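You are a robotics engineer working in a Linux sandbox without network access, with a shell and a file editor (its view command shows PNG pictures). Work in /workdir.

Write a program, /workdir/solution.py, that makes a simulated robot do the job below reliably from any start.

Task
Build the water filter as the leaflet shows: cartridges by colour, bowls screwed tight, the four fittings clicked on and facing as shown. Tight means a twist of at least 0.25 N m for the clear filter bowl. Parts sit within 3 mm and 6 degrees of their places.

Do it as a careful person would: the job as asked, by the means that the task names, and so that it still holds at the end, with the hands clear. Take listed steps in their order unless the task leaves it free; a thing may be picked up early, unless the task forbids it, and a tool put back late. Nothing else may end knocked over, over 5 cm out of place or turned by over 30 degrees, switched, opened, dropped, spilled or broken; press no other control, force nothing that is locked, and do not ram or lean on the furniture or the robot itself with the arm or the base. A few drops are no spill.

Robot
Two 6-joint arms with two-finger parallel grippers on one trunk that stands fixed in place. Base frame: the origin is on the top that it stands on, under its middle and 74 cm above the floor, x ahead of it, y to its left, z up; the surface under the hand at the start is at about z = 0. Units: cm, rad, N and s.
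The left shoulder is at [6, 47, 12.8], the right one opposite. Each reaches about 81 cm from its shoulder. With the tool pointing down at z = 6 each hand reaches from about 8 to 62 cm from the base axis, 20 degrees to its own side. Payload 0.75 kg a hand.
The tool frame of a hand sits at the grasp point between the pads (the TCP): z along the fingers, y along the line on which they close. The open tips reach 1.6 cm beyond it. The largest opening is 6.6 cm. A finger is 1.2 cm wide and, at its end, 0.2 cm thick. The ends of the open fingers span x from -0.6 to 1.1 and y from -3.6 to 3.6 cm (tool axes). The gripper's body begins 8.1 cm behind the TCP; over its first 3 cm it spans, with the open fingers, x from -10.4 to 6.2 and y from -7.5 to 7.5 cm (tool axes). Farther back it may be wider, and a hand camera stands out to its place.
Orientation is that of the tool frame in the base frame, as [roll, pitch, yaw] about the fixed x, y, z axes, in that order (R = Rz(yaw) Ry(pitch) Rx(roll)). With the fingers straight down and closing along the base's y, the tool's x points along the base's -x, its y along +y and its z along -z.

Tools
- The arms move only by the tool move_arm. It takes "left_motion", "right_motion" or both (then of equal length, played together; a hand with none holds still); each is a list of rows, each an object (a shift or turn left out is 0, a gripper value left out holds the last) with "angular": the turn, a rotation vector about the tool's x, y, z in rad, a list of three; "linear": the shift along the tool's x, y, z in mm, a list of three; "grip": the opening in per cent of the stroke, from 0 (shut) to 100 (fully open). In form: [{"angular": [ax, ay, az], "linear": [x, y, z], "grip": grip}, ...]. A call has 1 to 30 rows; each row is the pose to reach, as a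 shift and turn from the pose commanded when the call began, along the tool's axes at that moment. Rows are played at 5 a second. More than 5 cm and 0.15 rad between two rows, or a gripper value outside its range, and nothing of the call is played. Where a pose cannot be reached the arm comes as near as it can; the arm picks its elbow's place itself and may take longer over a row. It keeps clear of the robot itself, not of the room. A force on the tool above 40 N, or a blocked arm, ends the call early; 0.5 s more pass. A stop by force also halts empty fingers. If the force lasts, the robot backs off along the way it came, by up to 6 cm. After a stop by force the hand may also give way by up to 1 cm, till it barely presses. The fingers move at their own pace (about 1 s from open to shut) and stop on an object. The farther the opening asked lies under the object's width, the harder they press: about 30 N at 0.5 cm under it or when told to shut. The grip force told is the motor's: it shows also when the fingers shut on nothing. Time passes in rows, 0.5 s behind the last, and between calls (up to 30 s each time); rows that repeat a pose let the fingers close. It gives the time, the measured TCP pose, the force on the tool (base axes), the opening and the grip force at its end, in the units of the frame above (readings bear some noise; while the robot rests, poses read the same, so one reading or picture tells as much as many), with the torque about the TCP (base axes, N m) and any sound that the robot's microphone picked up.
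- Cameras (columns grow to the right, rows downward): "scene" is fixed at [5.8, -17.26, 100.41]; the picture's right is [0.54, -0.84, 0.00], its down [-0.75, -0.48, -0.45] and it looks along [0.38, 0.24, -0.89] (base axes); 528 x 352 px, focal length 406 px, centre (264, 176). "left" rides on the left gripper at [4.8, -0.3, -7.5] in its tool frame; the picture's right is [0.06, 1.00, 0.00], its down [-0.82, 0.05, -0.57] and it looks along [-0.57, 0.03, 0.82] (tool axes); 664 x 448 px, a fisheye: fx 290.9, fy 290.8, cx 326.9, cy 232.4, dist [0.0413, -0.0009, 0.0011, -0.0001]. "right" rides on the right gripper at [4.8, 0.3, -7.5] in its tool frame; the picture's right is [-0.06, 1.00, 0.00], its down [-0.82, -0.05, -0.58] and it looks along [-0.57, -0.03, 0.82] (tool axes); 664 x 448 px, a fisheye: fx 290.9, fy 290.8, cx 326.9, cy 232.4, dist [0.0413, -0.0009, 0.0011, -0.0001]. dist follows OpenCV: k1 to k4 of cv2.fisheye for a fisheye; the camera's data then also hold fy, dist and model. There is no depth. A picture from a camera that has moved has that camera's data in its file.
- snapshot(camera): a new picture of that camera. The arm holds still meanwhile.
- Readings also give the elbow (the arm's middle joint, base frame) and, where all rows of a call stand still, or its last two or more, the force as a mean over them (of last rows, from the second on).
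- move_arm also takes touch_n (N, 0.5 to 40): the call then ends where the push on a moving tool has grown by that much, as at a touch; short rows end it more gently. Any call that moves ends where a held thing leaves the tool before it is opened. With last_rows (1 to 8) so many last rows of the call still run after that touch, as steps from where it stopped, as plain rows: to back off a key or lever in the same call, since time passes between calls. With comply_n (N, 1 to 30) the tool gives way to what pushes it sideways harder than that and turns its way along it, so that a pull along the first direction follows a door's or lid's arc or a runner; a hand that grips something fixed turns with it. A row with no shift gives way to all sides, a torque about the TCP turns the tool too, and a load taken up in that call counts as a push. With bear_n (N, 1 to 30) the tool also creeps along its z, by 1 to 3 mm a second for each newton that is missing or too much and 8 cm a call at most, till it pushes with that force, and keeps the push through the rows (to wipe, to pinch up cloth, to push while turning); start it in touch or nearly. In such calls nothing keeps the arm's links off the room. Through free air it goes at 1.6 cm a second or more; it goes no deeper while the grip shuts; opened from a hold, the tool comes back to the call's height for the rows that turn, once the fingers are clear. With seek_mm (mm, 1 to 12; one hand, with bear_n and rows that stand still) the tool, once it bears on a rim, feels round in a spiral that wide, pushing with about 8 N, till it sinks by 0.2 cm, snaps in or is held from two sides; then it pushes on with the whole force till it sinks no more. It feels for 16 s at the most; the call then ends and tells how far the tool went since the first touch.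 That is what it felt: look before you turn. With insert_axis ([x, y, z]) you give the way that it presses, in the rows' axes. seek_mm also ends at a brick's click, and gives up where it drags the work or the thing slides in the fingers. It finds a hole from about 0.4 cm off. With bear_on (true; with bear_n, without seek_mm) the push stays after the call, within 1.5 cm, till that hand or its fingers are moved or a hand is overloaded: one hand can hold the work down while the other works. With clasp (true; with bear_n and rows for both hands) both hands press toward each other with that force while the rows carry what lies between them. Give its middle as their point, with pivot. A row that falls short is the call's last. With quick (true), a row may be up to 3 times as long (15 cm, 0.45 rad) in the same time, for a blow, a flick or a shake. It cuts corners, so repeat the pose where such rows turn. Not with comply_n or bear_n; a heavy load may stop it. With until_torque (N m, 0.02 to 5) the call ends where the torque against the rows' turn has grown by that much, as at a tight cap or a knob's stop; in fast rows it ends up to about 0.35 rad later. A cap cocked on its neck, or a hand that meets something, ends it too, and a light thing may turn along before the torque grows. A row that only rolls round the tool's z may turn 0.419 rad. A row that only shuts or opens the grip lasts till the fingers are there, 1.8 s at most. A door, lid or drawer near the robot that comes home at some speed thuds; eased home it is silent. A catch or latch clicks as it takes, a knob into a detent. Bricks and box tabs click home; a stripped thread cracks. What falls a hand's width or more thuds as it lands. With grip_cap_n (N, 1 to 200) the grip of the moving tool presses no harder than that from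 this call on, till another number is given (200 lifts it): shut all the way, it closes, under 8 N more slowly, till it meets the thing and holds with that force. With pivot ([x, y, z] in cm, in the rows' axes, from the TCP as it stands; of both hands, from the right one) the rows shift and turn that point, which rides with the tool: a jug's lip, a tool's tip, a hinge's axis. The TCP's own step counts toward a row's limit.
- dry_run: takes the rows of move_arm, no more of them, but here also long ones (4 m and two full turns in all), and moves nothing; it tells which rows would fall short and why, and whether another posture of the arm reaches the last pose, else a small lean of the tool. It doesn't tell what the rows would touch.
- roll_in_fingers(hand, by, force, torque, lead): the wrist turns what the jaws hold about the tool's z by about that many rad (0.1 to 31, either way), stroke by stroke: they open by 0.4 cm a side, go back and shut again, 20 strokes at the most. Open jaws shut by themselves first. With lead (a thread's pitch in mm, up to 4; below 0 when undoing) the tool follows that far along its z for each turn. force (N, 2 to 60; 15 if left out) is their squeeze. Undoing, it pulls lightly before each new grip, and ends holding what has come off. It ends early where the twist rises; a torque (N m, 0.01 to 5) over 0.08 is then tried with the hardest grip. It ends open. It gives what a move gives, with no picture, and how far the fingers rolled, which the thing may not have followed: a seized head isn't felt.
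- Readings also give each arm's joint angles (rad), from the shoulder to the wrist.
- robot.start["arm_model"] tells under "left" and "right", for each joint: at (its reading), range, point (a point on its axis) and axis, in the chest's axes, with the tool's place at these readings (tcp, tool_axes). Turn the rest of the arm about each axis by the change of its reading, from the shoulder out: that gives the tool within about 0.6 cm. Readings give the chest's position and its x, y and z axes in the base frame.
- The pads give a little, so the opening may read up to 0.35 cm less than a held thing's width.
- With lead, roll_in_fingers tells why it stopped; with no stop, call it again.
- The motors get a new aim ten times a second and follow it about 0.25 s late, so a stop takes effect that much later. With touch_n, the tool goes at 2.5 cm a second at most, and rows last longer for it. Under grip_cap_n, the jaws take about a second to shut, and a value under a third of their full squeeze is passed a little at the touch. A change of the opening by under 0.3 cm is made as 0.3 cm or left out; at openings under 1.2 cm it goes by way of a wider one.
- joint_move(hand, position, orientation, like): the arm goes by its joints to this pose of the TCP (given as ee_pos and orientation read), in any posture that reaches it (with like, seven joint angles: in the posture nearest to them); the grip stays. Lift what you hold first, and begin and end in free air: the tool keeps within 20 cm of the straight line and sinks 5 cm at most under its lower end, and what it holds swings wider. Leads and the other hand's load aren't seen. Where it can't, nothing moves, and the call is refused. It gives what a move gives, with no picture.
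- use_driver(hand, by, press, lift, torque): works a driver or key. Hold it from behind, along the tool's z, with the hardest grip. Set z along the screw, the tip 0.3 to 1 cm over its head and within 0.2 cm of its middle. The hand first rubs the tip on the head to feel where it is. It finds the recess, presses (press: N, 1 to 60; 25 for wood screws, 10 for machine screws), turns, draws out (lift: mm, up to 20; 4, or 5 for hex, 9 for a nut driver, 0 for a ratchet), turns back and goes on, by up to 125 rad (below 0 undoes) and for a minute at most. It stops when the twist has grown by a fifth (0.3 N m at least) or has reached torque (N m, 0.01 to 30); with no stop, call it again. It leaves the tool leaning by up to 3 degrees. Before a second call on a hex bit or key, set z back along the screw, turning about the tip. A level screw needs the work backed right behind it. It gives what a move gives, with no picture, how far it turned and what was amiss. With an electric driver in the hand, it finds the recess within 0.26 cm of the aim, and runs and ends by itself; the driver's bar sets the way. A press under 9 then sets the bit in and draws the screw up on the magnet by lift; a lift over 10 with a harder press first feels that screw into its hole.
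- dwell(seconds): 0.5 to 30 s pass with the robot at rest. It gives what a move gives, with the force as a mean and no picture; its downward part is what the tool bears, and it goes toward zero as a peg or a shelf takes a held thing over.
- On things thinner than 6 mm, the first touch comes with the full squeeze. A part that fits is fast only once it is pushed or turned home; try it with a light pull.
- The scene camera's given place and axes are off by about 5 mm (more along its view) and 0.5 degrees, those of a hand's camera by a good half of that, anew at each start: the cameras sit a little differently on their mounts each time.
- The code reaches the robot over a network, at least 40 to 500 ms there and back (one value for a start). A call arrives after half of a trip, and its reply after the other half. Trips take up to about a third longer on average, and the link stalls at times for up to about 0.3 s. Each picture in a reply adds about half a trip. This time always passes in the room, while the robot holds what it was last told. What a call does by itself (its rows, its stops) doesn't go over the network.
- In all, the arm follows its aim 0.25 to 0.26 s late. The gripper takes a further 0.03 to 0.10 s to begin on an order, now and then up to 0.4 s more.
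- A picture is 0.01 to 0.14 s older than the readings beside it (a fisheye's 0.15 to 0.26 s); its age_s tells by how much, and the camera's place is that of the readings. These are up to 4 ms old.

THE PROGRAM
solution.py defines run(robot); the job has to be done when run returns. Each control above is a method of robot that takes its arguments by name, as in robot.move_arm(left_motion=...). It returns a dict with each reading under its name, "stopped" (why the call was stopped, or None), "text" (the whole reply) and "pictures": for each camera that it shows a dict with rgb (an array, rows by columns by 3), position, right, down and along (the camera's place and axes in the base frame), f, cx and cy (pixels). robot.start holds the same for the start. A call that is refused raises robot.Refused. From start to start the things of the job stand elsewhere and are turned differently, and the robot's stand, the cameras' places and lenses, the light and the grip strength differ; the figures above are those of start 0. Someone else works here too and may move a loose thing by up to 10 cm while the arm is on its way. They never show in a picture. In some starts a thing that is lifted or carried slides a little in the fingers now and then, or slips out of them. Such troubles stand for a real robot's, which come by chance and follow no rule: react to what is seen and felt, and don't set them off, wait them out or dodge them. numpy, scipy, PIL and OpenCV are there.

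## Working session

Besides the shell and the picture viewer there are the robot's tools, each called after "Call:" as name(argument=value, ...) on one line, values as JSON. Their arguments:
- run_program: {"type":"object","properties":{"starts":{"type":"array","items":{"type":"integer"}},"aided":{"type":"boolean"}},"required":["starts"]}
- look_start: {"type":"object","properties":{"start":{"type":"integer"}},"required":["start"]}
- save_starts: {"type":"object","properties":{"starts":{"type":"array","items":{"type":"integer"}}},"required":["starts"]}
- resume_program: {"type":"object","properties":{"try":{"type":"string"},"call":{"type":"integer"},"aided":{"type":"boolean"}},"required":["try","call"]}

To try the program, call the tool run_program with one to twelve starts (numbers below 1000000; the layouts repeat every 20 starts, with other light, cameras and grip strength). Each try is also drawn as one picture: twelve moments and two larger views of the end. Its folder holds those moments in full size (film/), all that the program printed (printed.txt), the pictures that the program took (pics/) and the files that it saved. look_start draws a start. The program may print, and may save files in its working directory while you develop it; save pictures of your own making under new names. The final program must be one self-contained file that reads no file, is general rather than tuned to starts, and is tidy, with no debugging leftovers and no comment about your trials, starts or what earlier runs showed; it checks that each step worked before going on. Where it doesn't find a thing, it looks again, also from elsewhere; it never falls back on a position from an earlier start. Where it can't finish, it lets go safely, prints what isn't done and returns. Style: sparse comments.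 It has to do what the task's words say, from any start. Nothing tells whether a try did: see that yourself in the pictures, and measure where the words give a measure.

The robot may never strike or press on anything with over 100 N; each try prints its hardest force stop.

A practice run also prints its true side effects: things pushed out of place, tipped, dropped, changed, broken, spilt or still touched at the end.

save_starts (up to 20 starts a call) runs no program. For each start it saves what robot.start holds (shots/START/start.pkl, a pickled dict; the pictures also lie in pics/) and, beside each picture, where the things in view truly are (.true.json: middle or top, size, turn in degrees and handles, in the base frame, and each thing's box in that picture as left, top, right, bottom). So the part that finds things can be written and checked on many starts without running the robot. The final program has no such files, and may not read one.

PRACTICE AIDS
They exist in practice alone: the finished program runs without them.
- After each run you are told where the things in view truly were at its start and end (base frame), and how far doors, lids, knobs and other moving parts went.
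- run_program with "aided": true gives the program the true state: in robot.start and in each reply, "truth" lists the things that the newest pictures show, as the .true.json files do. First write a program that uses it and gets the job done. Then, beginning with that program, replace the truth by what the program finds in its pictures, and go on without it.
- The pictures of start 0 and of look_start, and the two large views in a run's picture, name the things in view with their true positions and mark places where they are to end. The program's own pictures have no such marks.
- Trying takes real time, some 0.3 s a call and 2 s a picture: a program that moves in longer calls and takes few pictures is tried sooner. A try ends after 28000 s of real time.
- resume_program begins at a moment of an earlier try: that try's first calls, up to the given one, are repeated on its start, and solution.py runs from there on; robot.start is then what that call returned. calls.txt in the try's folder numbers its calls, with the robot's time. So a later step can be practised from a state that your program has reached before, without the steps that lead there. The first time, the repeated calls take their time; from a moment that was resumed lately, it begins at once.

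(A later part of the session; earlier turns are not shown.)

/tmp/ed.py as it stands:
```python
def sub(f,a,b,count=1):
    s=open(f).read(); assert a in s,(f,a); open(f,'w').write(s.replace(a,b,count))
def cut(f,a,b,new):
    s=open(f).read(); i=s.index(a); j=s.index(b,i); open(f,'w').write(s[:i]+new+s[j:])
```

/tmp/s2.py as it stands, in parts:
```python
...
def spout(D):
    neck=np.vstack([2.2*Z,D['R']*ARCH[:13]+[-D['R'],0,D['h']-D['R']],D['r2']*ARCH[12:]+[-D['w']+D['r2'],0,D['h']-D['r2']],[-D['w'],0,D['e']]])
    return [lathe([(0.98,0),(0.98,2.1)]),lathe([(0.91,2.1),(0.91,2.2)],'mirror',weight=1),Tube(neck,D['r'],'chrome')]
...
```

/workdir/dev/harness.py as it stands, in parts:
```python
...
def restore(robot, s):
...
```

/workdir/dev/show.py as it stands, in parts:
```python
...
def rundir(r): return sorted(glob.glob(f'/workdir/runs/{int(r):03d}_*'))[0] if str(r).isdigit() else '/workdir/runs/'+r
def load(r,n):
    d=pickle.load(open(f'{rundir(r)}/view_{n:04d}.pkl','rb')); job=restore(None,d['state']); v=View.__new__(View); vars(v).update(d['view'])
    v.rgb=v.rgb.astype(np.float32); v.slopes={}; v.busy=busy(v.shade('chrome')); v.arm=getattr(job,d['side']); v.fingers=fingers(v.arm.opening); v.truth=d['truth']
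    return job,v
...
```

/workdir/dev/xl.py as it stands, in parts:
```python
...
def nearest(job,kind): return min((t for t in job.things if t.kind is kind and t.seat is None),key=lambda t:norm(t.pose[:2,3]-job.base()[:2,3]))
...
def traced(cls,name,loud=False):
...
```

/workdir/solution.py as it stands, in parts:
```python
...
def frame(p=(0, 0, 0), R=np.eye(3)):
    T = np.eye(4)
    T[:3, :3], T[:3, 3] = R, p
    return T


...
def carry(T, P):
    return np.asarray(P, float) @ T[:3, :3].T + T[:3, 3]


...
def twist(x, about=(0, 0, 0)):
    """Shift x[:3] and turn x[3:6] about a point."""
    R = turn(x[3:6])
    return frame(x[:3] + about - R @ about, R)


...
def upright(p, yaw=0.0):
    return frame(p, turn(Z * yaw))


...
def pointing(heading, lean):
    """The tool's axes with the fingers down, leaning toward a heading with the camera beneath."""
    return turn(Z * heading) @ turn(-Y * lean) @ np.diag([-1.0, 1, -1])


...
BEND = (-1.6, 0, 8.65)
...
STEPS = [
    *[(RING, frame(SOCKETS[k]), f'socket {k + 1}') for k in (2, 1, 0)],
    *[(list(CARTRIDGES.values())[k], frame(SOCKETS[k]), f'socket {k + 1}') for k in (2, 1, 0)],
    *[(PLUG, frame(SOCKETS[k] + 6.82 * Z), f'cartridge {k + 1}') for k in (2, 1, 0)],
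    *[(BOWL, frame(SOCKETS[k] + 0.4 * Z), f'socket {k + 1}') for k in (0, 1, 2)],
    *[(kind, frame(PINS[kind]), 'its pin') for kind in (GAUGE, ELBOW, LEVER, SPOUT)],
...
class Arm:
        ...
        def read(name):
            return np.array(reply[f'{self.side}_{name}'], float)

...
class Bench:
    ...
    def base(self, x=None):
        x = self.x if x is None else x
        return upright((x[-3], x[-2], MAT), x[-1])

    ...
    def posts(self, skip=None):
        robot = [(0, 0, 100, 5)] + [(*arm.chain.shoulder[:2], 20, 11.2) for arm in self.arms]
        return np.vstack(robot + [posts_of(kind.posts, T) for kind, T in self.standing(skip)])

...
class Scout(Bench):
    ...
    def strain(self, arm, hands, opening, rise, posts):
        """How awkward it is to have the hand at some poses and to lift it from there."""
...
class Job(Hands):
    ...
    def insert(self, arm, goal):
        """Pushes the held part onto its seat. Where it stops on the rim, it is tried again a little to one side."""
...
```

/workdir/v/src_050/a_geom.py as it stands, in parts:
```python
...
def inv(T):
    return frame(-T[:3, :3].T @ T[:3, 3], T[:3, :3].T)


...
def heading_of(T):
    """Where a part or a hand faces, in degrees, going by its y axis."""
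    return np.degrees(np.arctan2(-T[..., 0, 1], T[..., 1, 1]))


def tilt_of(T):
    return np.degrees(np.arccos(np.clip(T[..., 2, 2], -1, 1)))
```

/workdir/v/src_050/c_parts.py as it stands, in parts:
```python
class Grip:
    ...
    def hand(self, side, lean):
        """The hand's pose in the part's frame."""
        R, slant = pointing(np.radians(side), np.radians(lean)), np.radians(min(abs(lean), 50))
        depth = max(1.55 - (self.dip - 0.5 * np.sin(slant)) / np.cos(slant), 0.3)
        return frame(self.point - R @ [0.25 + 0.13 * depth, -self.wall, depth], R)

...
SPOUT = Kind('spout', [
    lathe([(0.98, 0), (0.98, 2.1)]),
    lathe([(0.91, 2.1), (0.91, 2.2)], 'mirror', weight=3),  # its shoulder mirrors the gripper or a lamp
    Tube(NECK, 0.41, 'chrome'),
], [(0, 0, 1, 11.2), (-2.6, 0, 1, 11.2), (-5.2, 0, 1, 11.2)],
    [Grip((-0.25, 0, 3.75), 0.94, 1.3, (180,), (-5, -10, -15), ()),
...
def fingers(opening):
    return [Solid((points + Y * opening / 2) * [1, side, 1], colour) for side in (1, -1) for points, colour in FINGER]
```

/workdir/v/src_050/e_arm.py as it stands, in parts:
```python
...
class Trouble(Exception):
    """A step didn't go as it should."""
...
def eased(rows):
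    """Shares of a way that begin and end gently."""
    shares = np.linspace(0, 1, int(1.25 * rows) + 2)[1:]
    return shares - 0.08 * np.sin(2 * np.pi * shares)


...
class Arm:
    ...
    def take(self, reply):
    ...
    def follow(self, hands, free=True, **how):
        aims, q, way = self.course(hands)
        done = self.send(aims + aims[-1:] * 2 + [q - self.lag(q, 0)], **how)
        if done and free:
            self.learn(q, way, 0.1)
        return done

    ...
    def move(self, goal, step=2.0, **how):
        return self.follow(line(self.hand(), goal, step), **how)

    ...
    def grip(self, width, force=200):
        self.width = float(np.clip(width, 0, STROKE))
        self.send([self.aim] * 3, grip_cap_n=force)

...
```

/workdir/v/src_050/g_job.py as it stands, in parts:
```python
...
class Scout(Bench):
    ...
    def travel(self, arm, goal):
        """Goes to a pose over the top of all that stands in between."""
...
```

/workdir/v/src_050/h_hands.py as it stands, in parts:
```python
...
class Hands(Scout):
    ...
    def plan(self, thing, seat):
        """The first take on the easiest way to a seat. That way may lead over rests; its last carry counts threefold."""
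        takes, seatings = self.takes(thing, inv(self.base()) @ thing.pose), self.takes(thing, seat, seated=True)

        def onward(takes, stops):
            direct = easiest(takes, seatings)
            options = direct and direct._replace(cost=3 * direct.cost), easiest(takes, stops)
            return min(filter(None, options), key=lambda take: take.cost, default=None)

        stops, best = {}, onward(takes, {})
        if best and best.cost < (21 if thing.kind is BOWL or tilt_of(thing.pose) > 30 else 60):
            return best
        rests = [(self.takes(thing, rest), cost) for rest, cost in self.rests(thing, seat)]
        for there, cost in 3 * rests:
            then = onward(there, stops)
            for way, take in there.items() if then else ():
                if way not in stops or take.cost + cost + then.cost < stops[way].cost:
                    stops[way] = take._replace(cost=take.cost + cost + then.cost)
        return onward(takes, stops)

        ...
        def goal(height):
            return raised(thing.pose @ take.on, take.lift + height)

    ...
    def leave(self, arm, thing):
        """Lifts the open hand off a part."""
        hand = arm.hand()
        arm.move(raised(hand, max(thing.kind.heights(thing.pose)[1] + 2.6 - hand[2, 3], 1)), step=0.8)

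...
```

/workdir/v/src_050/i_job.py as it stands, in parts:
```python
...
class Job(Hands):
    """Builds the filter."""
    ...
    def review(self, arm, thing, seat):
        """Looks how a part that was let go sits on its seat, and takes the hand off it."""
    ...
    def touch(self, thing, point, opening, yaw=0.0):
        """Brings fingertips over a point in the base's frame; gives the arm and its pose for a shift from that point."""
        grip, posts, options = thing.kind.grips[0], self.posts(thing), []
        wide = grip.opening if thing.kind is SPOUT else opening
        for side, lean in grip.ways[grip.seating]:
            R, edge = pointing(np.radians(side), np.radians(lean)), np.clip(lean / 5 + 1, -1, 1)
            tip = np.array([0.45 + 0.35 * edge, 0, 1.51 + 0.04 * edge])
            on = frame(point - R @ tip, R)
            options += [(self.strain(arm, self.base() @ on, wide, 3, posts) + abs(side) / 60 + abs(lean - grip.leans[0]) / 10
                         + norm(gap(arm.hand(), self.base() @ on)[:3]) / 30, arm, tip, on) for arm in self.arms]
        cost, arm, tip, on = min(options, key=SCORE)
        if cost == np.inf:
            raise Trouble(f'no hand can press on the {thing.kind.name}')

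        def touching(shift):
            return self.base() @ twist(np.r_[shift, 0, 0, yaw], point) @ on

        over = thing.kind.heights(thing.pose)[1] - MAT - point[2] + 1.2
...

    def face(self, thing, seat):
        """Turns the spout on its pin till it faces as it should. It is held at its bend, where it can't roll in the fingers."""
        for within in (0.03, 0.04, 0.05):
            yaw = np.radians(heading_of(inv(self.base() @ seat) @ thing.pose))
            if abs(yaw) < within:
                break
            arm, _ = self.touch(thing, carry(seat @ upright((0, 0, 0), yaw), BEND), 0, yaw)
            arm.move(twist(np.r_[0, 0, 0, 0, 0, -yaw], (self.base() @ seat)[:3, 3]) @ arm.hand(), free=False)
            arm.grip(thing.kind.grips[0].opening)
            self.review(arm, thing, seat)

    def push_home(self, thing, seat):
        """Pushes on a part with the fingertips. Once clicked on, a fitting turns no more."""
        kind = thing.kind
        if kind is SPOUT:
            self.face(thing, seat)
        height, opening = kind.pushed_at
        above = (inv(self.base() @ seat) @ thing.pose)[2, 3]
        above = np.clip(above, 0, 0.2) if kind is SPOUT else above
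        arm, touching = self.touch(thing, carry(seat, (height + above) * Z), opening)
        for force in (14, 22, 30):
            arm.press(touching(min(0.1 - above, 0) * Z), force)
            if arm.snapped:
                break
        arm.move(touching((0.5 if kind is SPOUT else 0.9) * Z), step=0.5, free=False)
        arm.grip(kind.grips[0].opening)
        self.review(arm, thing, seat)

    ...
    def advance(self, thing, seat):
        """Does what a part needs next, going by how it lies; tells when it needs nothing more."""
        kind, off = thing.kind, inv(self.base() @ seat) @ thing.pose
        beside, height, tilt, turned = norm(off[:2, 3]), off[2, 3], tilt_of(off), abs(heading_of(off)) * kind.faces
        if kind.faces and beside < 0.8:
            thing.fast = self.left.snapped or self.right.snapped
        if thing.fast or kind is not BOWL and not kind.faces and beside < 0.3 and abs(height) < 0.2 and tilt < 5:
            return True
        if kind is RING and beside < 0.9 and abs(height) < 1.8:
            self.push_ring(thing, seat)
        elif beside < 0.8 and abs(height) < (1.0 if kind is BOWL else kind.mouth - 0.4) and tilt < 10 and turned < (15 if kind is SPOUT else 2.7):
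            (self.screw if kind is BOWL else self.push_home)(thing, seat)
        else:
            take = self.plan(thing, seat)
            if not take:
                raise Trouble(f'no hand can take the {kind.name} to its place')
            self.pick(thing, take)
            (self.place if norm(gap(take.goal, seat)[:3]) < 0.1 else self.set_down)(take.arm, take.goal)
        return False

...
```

```bash
cd /workdir; cat dev/kin.py; cat dev/xl.py | head -60; ls dev; grep -n "def posts" -A32 src/f_bench.py; grep -n "SHANK\b\|^HOUSING\|^TIP" src/[abcd]*.py
```

```text
"""kin.py STEP [N] [-v]: kinematic dry runs of the recovery from fallen poses, on checkpoints of run 031"""
import sys; sys.path.insert(0,'/workdir/dev')
from show import *
from multiprocessing import Pool
from collections import Counter
exec(open('/workdir/dev/xl.py').read().split('def traced')[0])
S=dict(job=None,worst=(9,''),phase='',thing=None,log=[])
def note(job,P,posts,name,extra=0):
    r=np.minimum(job.room(P,posts),P[:,2]-MAT)+extra; k=r.argmin()
    if r[k]<S['worst'][0]: S['worst']=(r[k],f'{name} in {S["phase"]}',P[k],posts[np.argmin([job.room(P[k],p[None]) for p in posts])],S['picks'])
def check(arm):
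    job=S['job']; hand=arm.hand(); posts=job.posts(S['thing'])
    for name,P in (('shank',both(SHANK,arm.opening)),('housing',HOUSING)): note(job,carry(hand,P),posts,name)
    if arm.held and S['phase']=='travel': note(job,carry(hand@arm.hold,arm.held.kind.points[::2]),posts,'load',0.5)
def send(self,aims,**how):
    self.opening=max(self.width,S.get('w',0) if self.width==0 else 0)
    for aim in aims:
        q=aim+self.lag(aim,0); jump=np.abs(q-self.q).max(); self.q=q; check(self)
        if jump>0.6: S['log'].append(f'joint jump {jump:.1f} in {S["phase"]}'); S['flip']=1
    self.aim=aims[-1]; self.opening=max(self.width,S.get('w',0) if self.width==0 else 0); return True
def jump(self,aim): self.q=aim+self.lag(aim,0); self.aim,self.aim_known=aim,True
Arm.send=send; Arm.jump=jump; Arm.learn=lambda *a:None; Arm.lag=lambda *a:np.zeros(6)
Arm.press=lambda self,goal,force: self.move(goal)
def settle(self,goal,*a,**k):
    self.q=self.joints(goal,self.q)[0]; return norm(gap(self.hand(),goal)[:3])<0.2
Arm.settle=settle
Job.look=lambda self,arm,hand=None: hand is not None and self.travel(arm,self.within_reach(arm,hand))
Job.see=lambda *a,**k: True; Job.see_held=lambda *a,**k: True
def phased(name):
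    f=getattr(Job,name)
    def g(self,*a,**k):
        old,S['phase']=S['phase'],name
        if name=='pick': S['w']=a[1].grip.width-0.1; S['log'].append('pick '+brief(a[0])+brief(a[1])); S['picks']+=1
        try: return f(self,*a,**k)
        except Trouble as e:
            if not hasattr(e,'at'): e.at=name
            raise
        finally: S['phase']=old
    setattr(Job,name,g)
for n in 'travel pick set_down align insert leave'.split(): phased(n)
class Done(Exception): pass
def review(self,arm,thing,seat):
    self.leave(arm,thing)
    if not thing.kind.faces or abs(heading_of(seat))<5: raise Done
Job.review=review
def trial(a):
    step,k=a; rng=np.random.default_rng(1000*step+k); r=f'031_start{[8,9,10,12,13,14,15,16,17,18,19][k%11]}'
    job=restore(None,pickle.load(open(sorted(glob.glob(rundir(r)+'/ck_0*.pkl'))[step],'rb'))); kind,seat,_=STEPS[step]; thing=nearest(job,kind)
    for t in job.things: t.tries=[]
    job.left.snapped=job.right.snapped=False
    S.update(job=job,worst=(9,''),thing=thing,log=[],picks=0,flip=0)
    falls=[R for R in kind.falls() if R[2,2]<0.9 and not (kind is BOWL and R[2,2]<-0.9)] or [np.eye(3)]
    posts=np.vstack([job.posts(thing),job.stands])
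    for _ in range(500):
        share=rng.random()*(rng.random()<0.4); p=thing.pose[:3,3]*(1-share)+share*(job.base()@seat)[:3,3]+rng.normal(size=3)*3.5; p[2]=MAT
        T=kind.laid(turn(Z*rng.random()*6.3)@falls[rng.integers(len(falls))],p); P=carry(T,kind.points); L=carry(inv(job.base()),P)
        if job.room(P,posts).min()>0 and L[:,0].min()>-17.5 and L[:,0].max()<8.5 and abs(L[:,1]).max()<38: break
    thing.place(T); first=brief(inv(job.base())@T); t0=time.time(); result='too many'; errors=[]
    for _ in range(8):
        try: job.advance(thing,seat)
        except Done: result='ok'; break
        except Trouble as e:
            e=f"{getattr(e,'at','')}: {str(e).split('[')[0]}"; S['log'].append('!! '+e); errors.append(e)
            try: job.free_hands()
            except Trouble as e2: result='stuck: '+e; break
            if errors[-2:]==[e,e] : result=e; break
    if result=='ok' and errors: result='ok after '+errors[0]
    if S['worst'][0]<0: result+=' HIT '+S['worst'][1]
    if S['flip']: result+=' FLIP'
    return k,result,S['picks'],first,(round(float(S['worst'][0]),1),*S['worst'][1:]),time.time()-t0,S['log']
if __name__=='__main__':
    for step in map(int,sys.argv[1].split(',')):
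        ks=range(int(sys.argv[2])) if ':' not in sys.argv[2] else map(int,sys.argv[2].strip(':').split(':'))
        R=Pool(2).map(trial,[(step,k) for k in ks],1)
        print(STEPS[step][0].name,'picks',dict(Counter(r[2] for r in R if r[1].startswith('ok'))),f'{np.mean([r[5] for r in R]):.0f}s')
        for res,c in Counter(r[1] for r in R).most_common(): print('  ',c,res,'' if res=='ok' else [r[0] for r in R if r[1]==res])
        if '-v' in sys.argv:
            for r in R: print(r[:5],*r[6],sep='\n     ')
def mine(word,T): return min(truths(word),key=lambda t:norm(np.array(t[1][:2])-T[:2,3]),default=None)
def nearest(job,kind): return min((t for t in job.things if t.kind is kind and t.seat is None),key=lambda t:norm(t.pose[:2,3]-job.base()[:2,3]))
def brief(a):
    if isinstance(a,Arm): return a.side
    if isinstance(a,Thing): return a.kind.name+brief(a.pose)
    if isinstance(a,Kind): return a.name
    if isinstance(a,Take): return f'<{a.cost:.1f} {a.arm.side} g{GRIPS.index(a.grip) if a.grip in GRIPS else ""} lean {180-tilt_of(a.on):.0f} side {heading_of(a.on):.0f} lift {a.lift:.2f} to h{heading_of(a.goal@a.on):.0f} l{180-tilt_of(a.goal@a.on):.0f} goal {brief(a.goal)}>'
    if isinstance(a,np.ndarray): return f'{a[:3,3]}t{tilt_of(a):.0f}h{heading_of(a):.0f}' if a.shape==(4,4) else str(a)
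    if isinstance(a,(list,tuple)): return '('+' '.join(brief(x) for x in a[:6])+')'
    if isinstance(a,float): return f'{a:.2f}'
    return 'view' if isinstance(a,View) else 'fn' if callable(a) else str(a)
def traced(cls,name,loud=False):
    f=getattr(cls,name)
    def g(self,*a,**k):
        try: r=f(self,*a,**k)
        except Exception as e:
            if not getattr(e,'told',0): e.told=1; log(f'!! {SPY.n} {name}: {type(e).__name__} {e}')
            raise
        (say if loud else log)(f'{SPY.n} {name}',brief(a),'->',brief(r)); return r
    setattr(cls,name,g)
for _n in 'sound insert set_down push_home touch screw sweep stroke pick align release plan refind inspect push_ring offset find_base calibrate travel free_hands advance'.split(): traced(Job,_n)
traced(Arm,'press'); traced(Arm,'settle')
_jfit=Job.fit
def jfit(self,kind,seat,*a):
    mark(self,f'{SPY.n:04d}'); log('=====',kind.name,seat[:3,3]); return _jfit(self,kind,seat,*a)
Job.fit=jfit
_watch=Job.watch
def watch(self,arm,*a,**k):
    try: return _watch(self,arm,*a,**k)
    finally:
        if arm.held:
            T=arm.hand()@arm.hold; log('   held',brief(T),'hold',arm.hold[:3,3],'lean',round(180-tilt_of(arm.hold),1),'truth',mine(arm.held.kind.name.split()[-1],T))
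Job.watch=watch
_review=Job.review
def review(self,arm,thing,seat):
    _review(self,arm,thing,seat); off=inv(self.base()@seat)@thing.pose
    log(f'{SPY.n} REVIEW',thing.kind.name,off[:3,3],f'tilt {tilt_of(off):.1f} yaw {heading_of(off):.1f}','truth',mine(thing.kind.name.split()[-1],thing.pose),'base',self.x[-3:]*[1,1,57.3],truths('base'))
Job.review=review
_place=Job.place
def place(self,arm,goal):
    log(f'{SPY.n} PLACE',brief(arm.held),arm.side,brief(goal)); return _place(self,arm,goal)
Job.place=place
_ident=Job.identify
def identify(self,views,thing,S):
    log('   sightings',[(o,round(f.share,2),int(f.count),brief(f.pose)) for f,o in S]); r=_ident(self,views,thing,S); log('   IDENT',r and (round(r.share,2),int(r.count),brief(r.pose))); return r
Job.identify=identify
build.py
campose.py
ck.py
data.py
fallen.py
final.py
full.py
harness.py
kin.py
kin0.py
lg.sh
lib0.py
mont.py
pic.py
plans.py
plot.py
pm.py
regress.py
shape.py
show.py
vis.py
which.py
x1.py
x2.py
x_drop.py
x_hyst.py
x_prep.py
x_some.py
xl.py
35:def posts_of(posts, T):
36-    """Upright cylinders round a part that stands or lies at T: x, y, top, radius."""
37-    slant = np.sqrt(max(0, 1 - T[2, 2] ** 2))
38-    return np.vstack([np.c_[carry(T, np.c_[posts[:, :2], share * posts[:, 3]]) + slant * posts[:, 2:3] * Z, posts[:, 2]]
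39-                      for share in ((1,) if T[2, 2] > 0.98 else (0.15, 0.5, 0.85))])
40-
41-
42-def aside(points, posts):
43-    return np.sqrt((points[..., :1] - posts[:, 0]) ** 2 + (points[..., 1:2] - posts[:, 1]) ** 2) - posts[:, 3]
44-
45-
46-class Bench:
47-    """Keeps track of what stands where."""
48-
49-    def __init__(self, robot):
50-        self.robot, self.things, self.stands = robot, [], np.zeros((0, 4))
51-        self.x, self.doubt, self.landmarks = np.zeros(len(SPREAD)), np.diag(SPREAD ** 2), list(BASE.pieces)
52-        self.left, self.right = self.arms = [Arm(robot, side, self.x[self.share(side)]) for side in ('left', 'right')]
53-
54-    def share(self, side):
55-        first = len(ARM_SPREAD) * (side == 'right')
56-        return slice(first, first + len(ARM_SPREAD))
57-
58-    def base(self, x=None):
59-        x = self.x if x is None else x
60-        return upright((x[-3], x[-2], MAT), x[-1])
61-
62-    def fix(self, thing, seat):
63-        """Counts a part as fitted; the opaque ones help to keep the base in sight."""
64-        thing.seat = seat
65-        if thing.kind in (*CARTRIDGES.values(), PLUG):
66-            self.landmarks += [Solid(carry(seat, p.points), p.colour, p.weight) for p in thing.kind.pieces]
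67-
--
74:    def posts(self, skip=None):
75-        robot = [(0, 0, 100, 5)] + [(*arm.chain.shoulder[:2], 20, 11.2) for arm in self.arms]
76-        return np.vstack(robot + [posts_of(kind.posts, T) for kind, T in self.standing(skip)])
77-
78-    def room(self, points, posts):
79-        """How far each point is from the things that stand about."""
80-        beside, above = aside(points, posts), points[..., 2:] - posts[:, 2]
81-        return np.where((beside > 0) & (above > 0), np.hypot(beside, above), np.maximum(beside, above)).min(-1)
82-
83-    def floor(self, points, posts, ground):
84-        """The height of what lies under each point."""
85-        return np.where(aside(points, posts) < 0.1, posts[:, 2], ground).max(-1, initial=ground)
86-
87-    def scene(self, view, standing, camera=None):
88-        """The fingers, what they hold and things that stand about, in the frame of a hand's camera."""
89-        arm = view.arm
90-        back = inv(arm.camera(view.q) if camera is None else camera)
91-        held = [(arm.held.kind.pieces, inv(arm.mount) @ arm.hold)] if arm.held else []
92-        return [(view.fingers, inv(arm.mount))] + [(kind.pieces, back @ T) for kind, T in standing] + held
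93-
94-    def track(self, view):
95-        """Improves what is known of the arm and of the base's place; tells whether the base was seen."""
96-        arm, mine = view.arm, self.share(view.arm.side)
97-        here, keep = arm.camera(view.q)[:3, 3], np.ones(len(self.x))
98-        keep[mine][18:], arm.looked_from = np.exp(-0.1 - norm(here - arm.looked_from) / 8), here
99-        self.x *= keep
100-        self.doubt = keep[:, None] * self.doubt * keep + np.diag((1 - keep ** 2) * SPREAD ** 2)
101-        others = self.standing()[1:]
102-
103-        def sight(x):
104-            return inv(arm.camera(view.q, x[mine])) @ self.base(x)
105-
106-        guess = sight(self.x)
src/c_parts.py:169:TIP = np.array([(x, y, z) for y in (0, 0.25) for x, z in ((0.95, 1.55), (0.6, 1.52), (0.3, 1.5), (-0.05, 1.47), (1.05, 1.15),
src/c_parts.py:171:SHANK = np.vstack([FINGER[0][0][3:], FINGER[1][0]])
src/c_parts.py:172:HOUSING = np.array([(x, y, -8.1) for x in (-2.2, 2.2) for y in np.linspace(-7.5, 7.5, 9)]
```

```bash
cd /workdir; cat /tmp/ed.py; for r in 038 040; do grep -h "^PLAN\|^[A-Z]*=\[" runs/${r}_start*/solution.py | sort -u | cut -c1-700; done; ls runs | grep "^03[58]\|^040" | tr '\n' ' '; ls runs/040_start*/ | head -20; grep -H "pick (spout" runs/03[58]_*/log.txt runs/040_*/log.txt 2>/dev/null | cut -c1-230 | head -50; grep -n "def supple" -A10 src/d_chain.py
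```

```text
def sub(f,a,b,count=1):
    s=open(f).read(); assert a in s,(f,a); open(f,'w').write(s.replace(a,b,count))
def cut(f,a,b,new):
    s=open(f).read(); i=s.index(a); j=s.index(b,i); open(f,'w').write(s[:i]+new+s[j:])
PLAN={0:[(11,None),(15,('drop',0.25,4))],
PLAN={0:[(11,None),(15,('slide',2.0))],
035_start0 035_start1 035_start11 035_start13 035_start2 035_start3 035_start4 035_start5 035_start6 035_start7 035_start8 035_start9 038_start0 038_start1 038_start10 038_start11 038_start12 038_start2 038_start3 038_start4 038_start5 038_start6 038_start7 038_start8 040_start0 040_start1 040_start11 040_start19 040_start2 040_start3 040_start4 040_start5 040_start6 040_start7 040_start9 runs/040_start0/:
calls.txt
ck_0043.pkl
ck_0131.pkl
ck_end.pkl
film
film.png
fits_0007.pkl
fits_0009.pkl
fits_0011.pkl
fits_0013.pkl
fits_0015.pkl
fits_0018.pkl
fits_0020.pkl
fits_0022.pkl
fits_0024.pkl
fits_0027.pkl
fits_0029.pkl
fits_0031.pkl
fits_0033.pkl
runs/035_start11/log.txt:159 pick (spout[ 30.43 -24.18   1.33]t6h-0 <28.4 right g19 lean 5 side 180 lift 0.00 to h180 l5 goal [ -4.41 -11.6    2.6 ]t0h0>) -> None
runs/035_start6/log.txt:149 pick (spout[ 31.05 -21.45   1.23]t6h-3 <28.4 right g19 lean 5 side 180 lift 0.00 to h180 l5 goal [ -4.41 -11.6    2.6 ]t0h0>) -> None
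runs/035_start6/log.txt:183 pick (spout[ 30.85 -21.47   1.59]t7h-2 <28.4 right g19 lean 5 side 180 lift 0.00 to h180 l5 goal [ -4.41 -11.6    2.6 ]t0h0>) -> None
runs/035_start7/log.txt:144 pick (spout[ 26.73 -24.97   1.29]t6h-0 <28.2 right g19 lean 5 side 180 lift 0.00 to h180 l5 goal [ -4.41 -11.6    2.6 ]t0h0>) -> None
runs/038_start0/log.txt:145 pick (spout[ 31.34 -24.38   1.35]t6h-1 <28.3 right g19 lean 5 side 180 lift 0.00 to h180 l5 goal [ -4.41 -11.6    2.6 ]t0h0>) -> None
runs/038_start0/log.txt:229 pick (spout[ 29.37 -23.45   2.05]t95h56 <62.5 right g20 lean 60 side 90 lift 0.00 to h150 l60 goal [ -4.41 -11.6    2.6 ]t0h60>) -> None
runs/038_start0/log.txt:283 pick (spout[ 29.45 -23.45   1.72]t94h53 <62.8 right g20 lean 60 side -90 lift 0.00 to h15 l60 goal [ -4.41 -11.6    2.6 ]t0h105>) -> None
runs/038_start0/log.txt:422 pick (spout[ 29.67 -23.21   1.82]t93h48 <75.0 right g20 lean 110 side 90 lift 0.00 to h7 l18 goal [ -4.21 -17.62   1.11]t93h49>) -> None
runs/038_start0/log.txt:455 pick (spout[ 36.45 -20.29   1.95]t92h49 <44.3 right g20 lean 50 side 90 lift 0.04 to h-150 l50 goal [ -4.41 -11.6    2.6 ]t0h120>) -> None
runs/038_start0/log.txt:489 pick (spout[ 36.27 -14.34   4.09]t2h128 <19.5 right g19 lean 5 side 180 lift 0.00 to h180 l5 goal [ -4.41 -11.6    2.6 ]t0h0>) -> None
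runs/038_start1/log.txt:144 pick (spout[ 25.24 -23.46   1.32]t6h-4 <27.9 right g19 lean 5 side 180 lift 0.00 to h180 l5 goal [ -4.41 -11.6    2.6 ]t0h0>) -> None
runs/038_start1/log.txt:164 pick (spout[ 25.25 -23.48   1.74]t13h-3 <28.8 right g19 lean 5 side 180 lift 0.00 to h180 l5 goal [ -4.41 -11.6    2.6 ]t0h0>) -> None
runs/038_start11/log.txt:157 pick (spout[ 30.48 -24.17   1.33]t6h-0 <28.3 right g19 lean 5 side 180 lift 0.00 to h180 l5 goal [ -4.41 -11.6    2.6 ]t0h0>) -> None
runs/038_start2/log.txt:150 pick (spout[ 31.49 -22.49   1.31]t6h-0 <28.1 right g19 lean 5 side 180 lift 0.00 to h180 l5 goal [ -4.41 -11.6    2.6 ]t0h0>) -> None
runs/038_start2/log.txt:174 pick (spout[ 33.22 -18.47   2.07]t94h100 <77.8 right g9 lean 90 side 90 lift 0.00 to h7 l4 goal [ -4.21 -18.12   1.11]t93h49>) -> None
runs/038_start2/log.txt:200 pick (spout[ 36.43 -18.85   2.06]t92h45 <43.9 right g20 lean 50 side 90 lift 0.00 to h-150 l50 goal [ -4.41 -11.6    2.6 ]t0h120>) -> None
runs/038_start3/log.txt:147 pick (spout[ 25.64 -25.25   1.32]t6h-2 <28.5 right g19 lean 5 side 180 lift 0.00 to h180 l5 goal [ -4.41 -11.6    2.6 ]t0h0>) -> None
runs/038_start3/log.txt:205 pick (spout[ 25.61 -22.98   2.14]t93h73 <69.9 right g20 lean 90 side -90 lift 0.00 to h-13 l4 goal [-14.89 -13.     1.11]t93h-151>) -> None
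runs/038_start3/log.txt:232 pick (spout[ 19.74 -16.61   2.1 ]t94h-139 <43.9 right g20 lean 60 side -90 lift 0.00 to h30 l60 goal [ -4.41 -11.6    2.6 ]t0h120>) -> None
runs/038_start4/log.txt:148 pick (spout[ 29.73 -21.28   1.31]t6h-4 <28.2 right g19 lean 5 side 180 lift 0.00 to h180 l5 goal [ -4.41 -11.6    2.6 ]t0h0>) -> None
runs/038_start4/log.txt:227 pick (spout[ 32.91 -15.19   2.04]t93h-129 <71.1 right g20 lean 100 side -90 lift 0.00 to h133 l8 goal [-15.48 -13.52   1.11]t93h91>) -> None
runs/038_start4/log.txt:258 pick (spout[ 23.49 -13.08   1.86]t93h90 <43.5 right g20 lean 60 side 90 lift 0.00 to h-0 l60 goal [ -4.41 -11.6    2.6 ]t0h-90>) -> None
runs/038_start4/log.txt:368 pick (spout[ 23.56 -12.96   2.24]t98h66 <55.5 right g20 lean 60 side 90 lift 0.00 to h-0 l60 goal [ -4.41 -11.6    2.6 ]t0h-90>) -> None
runs/038_start4/log.txt:409 pick (spout[ 23.45 -12.61   2.08]t96h74 <55.6 right g20 lean 50 side 90 lift 0.00 to h-0 l50 goal [ -4.41 -11.6    2.6 ]t0h-90>) -> None
runs/038_start4/log.txt:459 pick (spout[ 23.41 -12.38   2.12]t97h80 <55.2 right g20 lean 50 side 90 lift 0.00 to h-0 l50 goal [ -4.41 -11.6    2.6 ]t0h-90>) -> None
runs/038_start4/log.txt:500 pick (spout[ 23.49 -12.14   2.12]t96h92 <55.9 right g20 lean 50 side 90 lift 0.00 to h-0 l50 goal [ -4.41 -11.6    2.6 ]t0h-90>) -> None
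runs/038_start4/log.txt:543 pick (spout[ 23.46 -12.01   2.16]t94h105 <54.4 right g20 lean 50 side 90 lift 0.00 to h-0 l50 goal [ -4.41 -11.6    2.6 ]t0h-90>) -> None
runs/038_start4/log.txt:593 pick (spout[ 23.4  -11.93   2.07]t94h79 <53.1 right g20 lean 45 side 90 lift 0.00 to h-0 l45 goal [ -4.41 -11.6    2.6 ]t0h-90>) -> None
runs/038_start4/log.txt:632 pick (spout[ 23.44 -11.89   2.14]t94h81 <53.9 right g20 lean 50 side 90 lift 0.00 to h-0 l50 goal [ -4.41 -11.6    2.6 ]t0h-90>) -> None
runs/038_start4/log.txt:671 pick (spout[ 23.4  -11.81   2.1 ]t94h86 <53.8 right g20 lean 50 side 90 lift 0.00 to h-0 l50 goal [ -4.41 -11.6    2.6 ]t0h-90>) -> None
runs/038_start4/log.txt:722 pick (spout[ 23.17 -11.22   2.09]t94h89 <55.3 right g20 lean 45 side 90 lift 0.00 to h-0 l45 goal [ -4.41 -11.6    2.6 ]t0h-90>) -> None
runs/038_start5/log.txt:150 pick (spout[ 27.19 -25.42   1.31]t6h-0 <28.3 right g19 lean 5 side 180 lift 0.00 to h180 l5 goal [ -4.41 -11.6    2.6 ]t0h0>) -> None
runs/038_start5/log.txt:170 pick (spout[ 27.27 -25.42   1.32]t7h-5 <29.3 right g19 lean 5 side 180 lift 0.00 to h180 l5 goal [ -4.41 -11.6    2.6 ]t0h0>) -> None
runs/038_start7/log.txt:148 pick (spout[ 26.75 -24.97   1.29]t6h0 <28.0 right g19 lean 5 side 180 lift 0.00 to h180 l5 goal [ -4.41 -11.6    2.6 ]t0h0>) -> None
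runs/038_start7/log.txt:167 pick (spout[ 26.7  -24.97   1.91]t16h1 <29.7 right g19 lean 5 side 180 lift 0.00 to h180 l5 goal [ -4.41 -11.6    2.6 ]t0h0>) -> None
runs/040_start0/log.txt:146 pick (spout[ 31.33 -24.34   1.3 ]t6h-1 <28.4 right g20 lean 5 side 180 lift 2.00 to h180 l5 goal [ -4.41 -11.6    2.6 ]t0h0>) -> None
runs/040_start1/log.txt:143 pick (spout[ 25.24 -23.45   1.31]t6h-4 <27.8 right g20 lean 5 side 180 lift 1.20 to h180 l5 goal [ -4.41 -11.6    2.6 ]t0h0>) -> None
runs/040_start2/log.txt:175 pick (spout[ 31.49 -22.48   1.31]t6h-0 <28.2 right g20 lean 5 side 180 lift 0.60 to h180 l5 goal [ -4.41 -11.6    2.6 ]t0h0>) -> None
runs/040_start3/log.txt:145 pick (spout[ 25.66 -25.27   1.32]t6h-2 <28.4 right g20 lean 5 side 180 lift 0.00 to h180 l5 goal [ -4.41 -11.6    2.6 ]t0h0>) -> None
runs/040_start4/log.txt:151 pick (spout[ 29.68 -21.29   1.26]t6h-4 <28.1 right g20 lean 5 side 180 lift 0.00 to h180 l5 goal [ -4.41 -11.6    2.6 ]t0h0>) -> None
runs/040_start4/log.txt:177 pick (spout[ 32.8  -15.04   1.86]t92h-96 <49.1 right g21 lean 60 side 90 lift 0.00 to h-0 l60 goal [ -4.41 -11.6    2.6 ]t0h-90>) -> None
runs/040_start4/log.txt:220 pick (spout[ 34.7  -11.69   4.23]t5h-86 <20.0 right g20 lean 5 side 180 lift 0.00 to h180 l5 goal [ -4.41 -11.6    2.6 ]t0h0>) -> None
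runs/040_start5/log.txt:148 pick (spout[ 27.2  -25.43   1.28]t6h-0 <28.2 right g20 lean 5 side 180 lift 0.00 to h180 l5 goal [ -4.41 -11.6    2.6 ]t0h0>) -> None
runs/040_start5/log.txt:173 pick (spout[ 29.06 -21.69   1.81]t93h140 <65.8 right g21 lean 90 side 90 lift 0.00 to h7 l4 goal [ -4.21 -18.12   1.11]t93h49>) -> None
runs/040_start5/log.txt:201 pick (spout[ 31.86 -22.3    1.9 ]t92h40 <44.5 right g21 lean 50 side 90 lift 0.07 to h-150 l50 goal [ -4.41 -11.6    2.6 ]t0h120>) -> None
runs/040_start5/log.txt:253 pick (spout[ 31.6  -15.28   4.08]t6h126 <37.6 right g20 lean 5 side 180 lift 0.00 to h180 l5 goal [ -4.41 -11.6    2.6 ]t0h0>) -> None
runs/040_start6/log.txt:145 pick (spout[ 31.05 -21.47   1.23]t6h-3 <28.4 right g20 lean 5 side 180 lift 0.00 to h180 l5 goal [ -4.41 -11.6    2.6 ]t0h0>) -> None
runs/040_start6/log.txt:168 pick (spout[ 30.99 -18.87   1.92]t95h108 <65.9 right g21 lean 90 side 90 lift 0.00 to h7 l4 goal [ -4.21 -18.12   1.11]t93h49>) -> None
runs/040_start6/log.txt:190 pick (spout[ 36.08 -18.21   1.94]t92h44 <44.7 right g21 lean 50 side 90 lift 0.08 to h-150 l50 goal [ -4.41 -11.6    2.6 ]t0h120>) -> None
runs/040_start6/log.txt:233 pick (spout[ 35.75 -11.6    3.62]t6h129 <35.4 right g20 lean 5 side 180 lift 0.00 to h180 l5 goal [ -4.41 -11.6    2.6 ]t0h0>) -> None
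59:    def supple(self, hands):
60-        """Whether poses leave the joints some play."""
61-        q = self.posture(hands)
62-        return np.all((q > self.range[:, 0] + 0.15) & (q < self.range[:, 1] - 0.15), -1) & (np.abs(q[..., 3]) < 2) & (q[..., 4] > 0.3)
63-
64-    def load(self, q):
65-        """About what the arm's weight asks of the shoulder and the elbow, in N m."""
66-        T, p, axes = self.links(q)
67-        middles = np.array([0.25 * p[1] + 0.75 * p[2], (p[2] + p[4]) / 2, 0.55 * p[4] + 0.45 * T[:3, 3]])
68-        return np.array([np.sum(np.cross(middles[k - 1:] - p[k], -0.077 * Z) @ axes[k]) for k in (1, 2)])
```

```bash
cd /workdir; grep -A14 "^PLAN" runs/040_start0/solution.py | cut -c1-200; cat > /tmp/sup.py <<'E'
import sys; sys.path.insert(0,'/workdir/dev')
from show import *
exec(open('/workdir/dev/xl.py').read().split('def traced')[0])
for s in (8,9,10,12,13,14,15,16,17,18,19):
    r=f'031_start{s}'
    job=restore(None,pickle.load(open(sorted(glob.glob(rundir(r)+'/ck_0*.pkl'))[15],'rb'))); kind,seat,_=STEPS[15]; thing=nearest(job,kind); posts=job.posts(thing)
    out=''
    for flip in (0,np.pi):
      out+=' | '
      for yaw in np.radians(range(-135,136,15)):
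        point=carry(seat@upright((0,0,0),yaw),BEND); R=pointing(np.pi,np.radians(-5)); on=frame(point-R@[0.45,0,1.51],R)
        h=job.base()@twist(np.r_[0,0,0,0,0,yaw-flip],point)@on
        c=job.strain(job.right,h,2.74,3,posts); out+=' .' if c==np.inf else f'{min(9,int(c)):2d}'
    print(s,(job.x[-3:]*[1,1,57.3]).round(),out)
print(job.right.chain.range)
E
python3 /tmp/sup.py
```

```text
PLAN={0:[(11,None),(15,('slide',2.0))],
1:[(11,None),(15,('slide',1.2))],
2:[(11,None),(15,('slide',0.6))],
3:[(11,('slide',2)),(15,None)],
4:[(11,None),(15,('drop',0.7,7))],
5:[(11,None),(15,('drop',0.5,5))],
6:[(11,None),(15,('drop',0.25,4))],
7:[(11,None),(15,('drop',0.15,3))],
19:[(5,('slide',2)),(9,None),(10,None)],
9:[(9,('slide',2)),(10,('slide',2))],
11:[(11,('drop',0.4,8))]}
8 [35. -5.  1.]  |  0 0 0 0 0 0 0 0 0 0 0 0 . . 0 0 0 0 0 |  . . 0 0 0 0 0 0 0 0 0 0 0 0 0 0 0 0 0
9 [31.  1.  1.]  |  0 0 0 0 0 0 0 0 0 0 0 0 0 . 0 0 0 0 0 |  0 . 0 0 0 0 0 0 0 0 0 0 0 0 0 0 0 0 0
10 [40.  2. -1.]  |  2 2 2 1 0 0 0 0 0 0 0 0 . . 0 0 0 0 0 |  . . 0 0 0 0 0 0 0 0 0 0 0 0 0 0 0 0 0
12 [35. -4.  2.]  |  0 0 0 0 0 0 0 0 0 0 0 0 . . 0 0 0 0 0 |  . . 0 0 0 0 0 0 0 0 0 0 0 0 0 0 0 0 0
13 [32.  0. -1.]  |  0 0 0 0 0 0 0 0 0 0 0 0 0 . 0 0 0 0 0 |  0 . 0 0 0 0 0 0 0 0 0 0 0 0 0 0 0 0 0
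14 [39. -2. -2.]  |  0 0 0 0 0 0 0 0 0 0 0 0 . . 0 0 0 0 0 |  . . 0 0 0 0 0 0 0 0 0 0 0 0 0 0 0 0 0
15 [35. -4.  3.]  |  0 0 0 0 0 0 0 0 0 0 0 0 . . 0 0 0 0 0 |  . . 0 0 0 0 0 0 0 0 0 0 0 0 0 0 0 0 0
16 [33. -3.  1.]  |  0 0 0 0 0 0 0 0 0 0 0 0 . . 0 0 0 0 0 |  . . 0 0 0 0 0 0 0 0 0 0 0 0 0 0 0 0 0
17 [34. -5.  2.]  |  0 0 0 0 0 0 0 0 0 0 0 0 . . 0 0 0 0 0 |  . . 0 0 0 0 0 0 0 0 0 0 0 0 0 0 0 0 0
18 [35. -3.  2.]  |  0 0 0 0 0 0 0 0 0 0 0 0 . . 0 0 0 0 0 |  . . 0 0 0 0 0 0 0 0 0 0 0 0 0 0 0 0 0
19 [41. -2. -1.]  |  0 0 0 0 0 0 0 0 0 0 0 0 . . 0 0 0 0 0 |  . . 0 0 0 0 0 0 0 0 0 0 0 0 0 0 0 0 0
[[-3.05  3.05]
 [-1.82  1.22]
 [ 0.03  3.11]
 [-3.05  3.05]
 [-1.83  2.2 ]
 [-3.05  3.05]]
```

```bash
cd /workdir; python3 - <<'E'
exec(open('/tmp/ed.py').read())
f='src/i_job.py'
sub(f,'''            on = frame(point - R @ tip, R)
''','''            on = twist(np.r_[0, 0, 0, 0, 0, yaw], point) @ frame(point - R @ tip, R)
''')
sub(f,'''            return self.base() @ twist(np.r_[shift, 0, 0, yaw], point) @ on
''','''            return self.base() @ frame(shift) @ on
''')
cut(f,'    def face(self','    def push_home(','''    def swivel(self, thing, seat, yaw):
        """Turns the spout on its pin from a yaw to its facing. It is held at its bend, where it can't roll in the fingers."""
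        flip = np.pi * (yaw > 0.3)  # keeps the wrist off its stop
        arm, _ = self.touch(thing, carry(seat @ upright((0, 0, 0), yaw), BEND), 0, yaw - flip)
        if arm.opening < 0.4:
            raise Trouble('the fingers missed the spout')
        start, foot = arm.hand(), self.base() @ seat
        arm.follow([twist(np.r_[0, 0, 0, 0, 0, -share * yaw], foot[:3, 3]) @ start for share in eased(abs(yaw) / 0.09)], free=False)
        arm.grip(thing.kind.grips[0].opening)
        if flip:
            self.leave(arm, thing)
            self.travel(arm, twist(np.r_[0, 0, 0, 0, 0, flip], carry(foot, BEND)) @ arm.hand())
        self.review(arm, thing, seat)

    def face(self, thing, seat):
        for within in (0.03, 0.04, 0.05, 0.07):
            yaw = np.radians(heading_of(inv(self.base() @ seat) @ thing.pose))
            if abs(yaw) < within:
                return
            self.swivel(thing, seat, yaw)
        raise Trouble('the spout would not face as it should')

''')
sub(f,"and tilt < 10 and turned < (15 if kind is SPOUT else 2.7):","and tilt < 10 and (turned < 2.7 or kind is SPOUT):")
f='src/h_hands.py'
sub(f,'''self.takes(thing, seat, seated=True)

''','''self.takes(thing, seat, seated=True)
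        if thing.kind is SPOUT and tilt_of(thing.pose) < 45:  # only its first grip gets past the arch from above
            takes = {way: take for way, take in takes.items() if take.grip is SPOUT.grips[0]}

''')
sub(f,'''        """Lifts the open hand off a part."""
''','''        """Lifts the open hand off a part; from under the spout's arch it draws back first."""
        if thing.kind is SPOUT and tilt_of(arm.hand()) < 145:
            arm.move(arm.hand() @ frame(-3 * Z), step=0.8)
''')
E
grep -n "def twist" -A8 src/a_geom.py; grep -n "def frame" -A6 src/a_geom.py; grep -n "def carry" -A4 src/a_geom.py
cat > /tmp/plan.py <<'E'
def DR(s,h): return [(11,None),(15,('drop',s,h))]
def YW(d): return [(11,None),(15,('yaw',d))]
PLAN={4:DR(0.7,7),5:DR(0.5,5),6:DR(0.25,4),0:DR(0.7,7),2:DR(0.6,7),20:DR(0.7,7),21:DR(0.4,6),22:YW(-50)}
for _n in ('face','swivel','leave'): traced(Job,_n)
_ins=Job.insert
def insert(self,arm,goal):
    w=TODO[0]
    if w and w[0]=='yaw': TODO[0]=None; goal=goal@upright((0,0,0),np.radians(w[1]))
    return _ins(self,arm,goal)
Job.insert=insert
_place2=Job.place
def place(self,arm,goal):
    w=TODO[0]
    if w and w[0]=='yaw': TODO[0]=None; goal=goal@upright((0,0,0),np.radians(w[1]))
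    return _place2(self,arm,goal)
Job.place=place
E
cat dev/build.py; cat dev/which.py | head -20; cat dev/full.py | head -40; sed -n 1,12p dev/show.py
```

```text
41:def twist(x, about=(0, 0, 0)):
42-    """Shift x[:3] and turn x[3:6] about a point."""
43-    R = turn(x[3:6])
44-    return frame(x[:3] + about - R @ about, R)
45-
46-
47-def lengths(v):
48-    return np.linalg.norm(v, axis=-1)
49-
23:def frame(p=(0, 0, 0), R=np.eye(3)):
24-    T = np.eye(4)
25-    T[:3, :3], T[:3, 3] = R, p
26-    return T
27-
28-
29-def inv(T):
33:def carry(T, P):
34-    return np.asarray(P, float) @ T[:3, :3].T + T[:3, 3]
35-
36-
37:def carry_each(poses, P):
38-    return P @ poses[..., :3, :3].swapaxes(-1, -2) + poses[..., None, :3, 3]
39-
40-
41-def twist(x, about=(0, 0, 0)):
"""build.py [dev scripts] [checkpoint.pkl]: joins src/*.py (and dev scripts) into solution.py"""
import sys, glob, base64, zlib, pickle
parts=[open(f).read().strip('\n') for f in sorted(glob.glob('/workdir/src/*.py'))]
for f in sys.argv[1:]:
    if f.endswith('.pkl'):
        parts.append('RESUME = %r'%base64.b64encode(zlib.compress(open(f,'rb').read())).decode()); print('resume at call',pickle.load(open(f,'rb'))['n'])
    else: parts.append(open(f).read().strip('\n'))
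open('/workdir/solution.py','w').write('\n\n\n'.join(parts)+'\n')
compile(open('/workdir/solution.py').read(),'solution.py','exec')
STARTS={(27.73, 14.13, 30.58): 27, (27.0, 15.57, 30.59): 20, (26.96, 15.66, 30.6): 31, (26.91, 15.62, 30.65): 22, (28.73, 11.31, 30.52): 28, (31.57, 20.67, 30.58): 24, (25.55, 18.0, 34.07): 23, (26.46, 16.59, 35.83): 30, (35.74, 28.97, 30.62): 26, (25.43, 18.29, 36.69): 29, (27.53, 14.41, 33.74): 21, (28.62, 11.77, 30.56): 25, (31.62, 20.57, 30.63): 42, (29.15, 10.06, 30.52): 37, (30.55, 22.35, 30.64): 34, (26.43, 16.62, 30.63): 38, (28.14, 12.99, 30.56): 39, (27.08, 15.42, 30.61): 43, (24.95, 19.0, 37.45): 33, (31.34, 21.1, 30.63): 41, (27.5, 14.58, 30.64): 40, (27.63, 14.22, 30.54): 35, (26.63, 16.2, 34.14): 36, (27.93, 13.54, 30.6): 32, (30.5, 22.22, 30.71): 9, (28.29, 12.53, 30.59): 12, (25.35, 18.48, 35.07): 10, (27.58, 14.46, 30.54): 18, (25.33, 18.62, 35.39): 11, (25.42, 18.37, 34.03): 16, (26.94, 15.58, 30.59): 15, (26.79, 15.81, 30.63): 17, (24.06, 20.45, 38.06): 13, (27.63, 14.1, 30.54): 14, (26.11, 17.33, 34.43): 19, (28.22, 12.87, 30.56): 8, (27.68, 14.18, 30.6): 7, (27.73, 13.93, 35.79): 5, (24.67, 19.43, 38.59): 2, (29.32, 24.14, 30.63): 4, (31.34, 20.92, 30.66): 3, (27.6, 14.2, 32.93): 1, (30.83, 21.86, 30.68): 0, (29.17, 24.29, 30.63): 6}
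def which(robot):
    p=np.array(robot.start['pictures']['left']['position']); return min(STARTS.items(),key=lambda kv:norm(p-kv[0]))[1]
ONLY=None
def run(robot):
    job=begin(robot); t0=time.time()
    try:
        if not RESUME: job.prepare()
        bad=[]
        for kind,seat,place in job.to_do():
            if ONLY and kind not in ONLY: continue
            if kind is PLUG and any(k in CARTRIDGES.values() and abs(y-seat[1,3])<1 for k,y in bad): continue
            try: job.fit(kind,seat)
            except Trouble as e:
                say('SKIP',SPY.n,kind.name,place,e); bad.append((kind,seat[1,3]))
                job.free_hands()
                for arm in job.arms: job.park(arm)
                job.things=[t for t in job.things if not t.lost]
                SPY.snapshot(camera='scene'); log('TRUTH',truths())
    except Trouble as e: say('Stopped:',e)
    except Exception: say(traceback.format_exc()[-900:])
    mark(job,'end')
    if ONLY: job.to_do=lambda: []
    job.finish(); SPY.snapshot(camera='scene'); log('TRUTH',truths()); say('calls',SPY.n,'pics',SPY.snaps,'real',round(time.time()-t0))
import sys; sys.path.insert(0,'/workdir/dev')
from vis import *
import os
exec(open('/workdir/dev/harness.py').read().split('_look = Arm.look')[0])
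def rundir(r): return sorted(glob.glob(f'/workdir/runs/{int(r):03d}_*'))[0] if str(r).isdigit() else '/workdir/runs/'+r
def load(r,n):
    d=pickle.load(open(f'{rundir(r)}/view_{n:04d}.pkl','rb')); job=restore(None,d['state']); v=View.__new__(View); vars(v).update(d['view'])
    v.rgb=v.rgb.astype(np.float32); v.slopes={}; v.busy=busy(v.shade('chrome')); v.arm=getattr(job,d['side']); v.fingers=fingers(v.arm.opening); v.truth=d['truth']
    return job,v
def numbers(r): return [int(f[-8:-4]) for f in sorted(glob.glob(f'{rundir(r)}/view_*.pkl'))]
def picture(r,n,scale=1.0,crop=None,dots=True,gamma=0.8):
    d=pickle.load(open(f'{rundir(r)}/view_{n:04d}.pkl','rb')); im=(255*(d['view']['rgb']/255)**gamma).astype(np.uint8)
```

```bash
cd /workdir
python3 dev/build.py && cp solution.py v/solution_053.py; python3 dev/build.py dev/harness.py dev/xl.py dev/full.py dev/which.py dev/x_drop.py /tmp/plan.py
```

```text
(no output)
```

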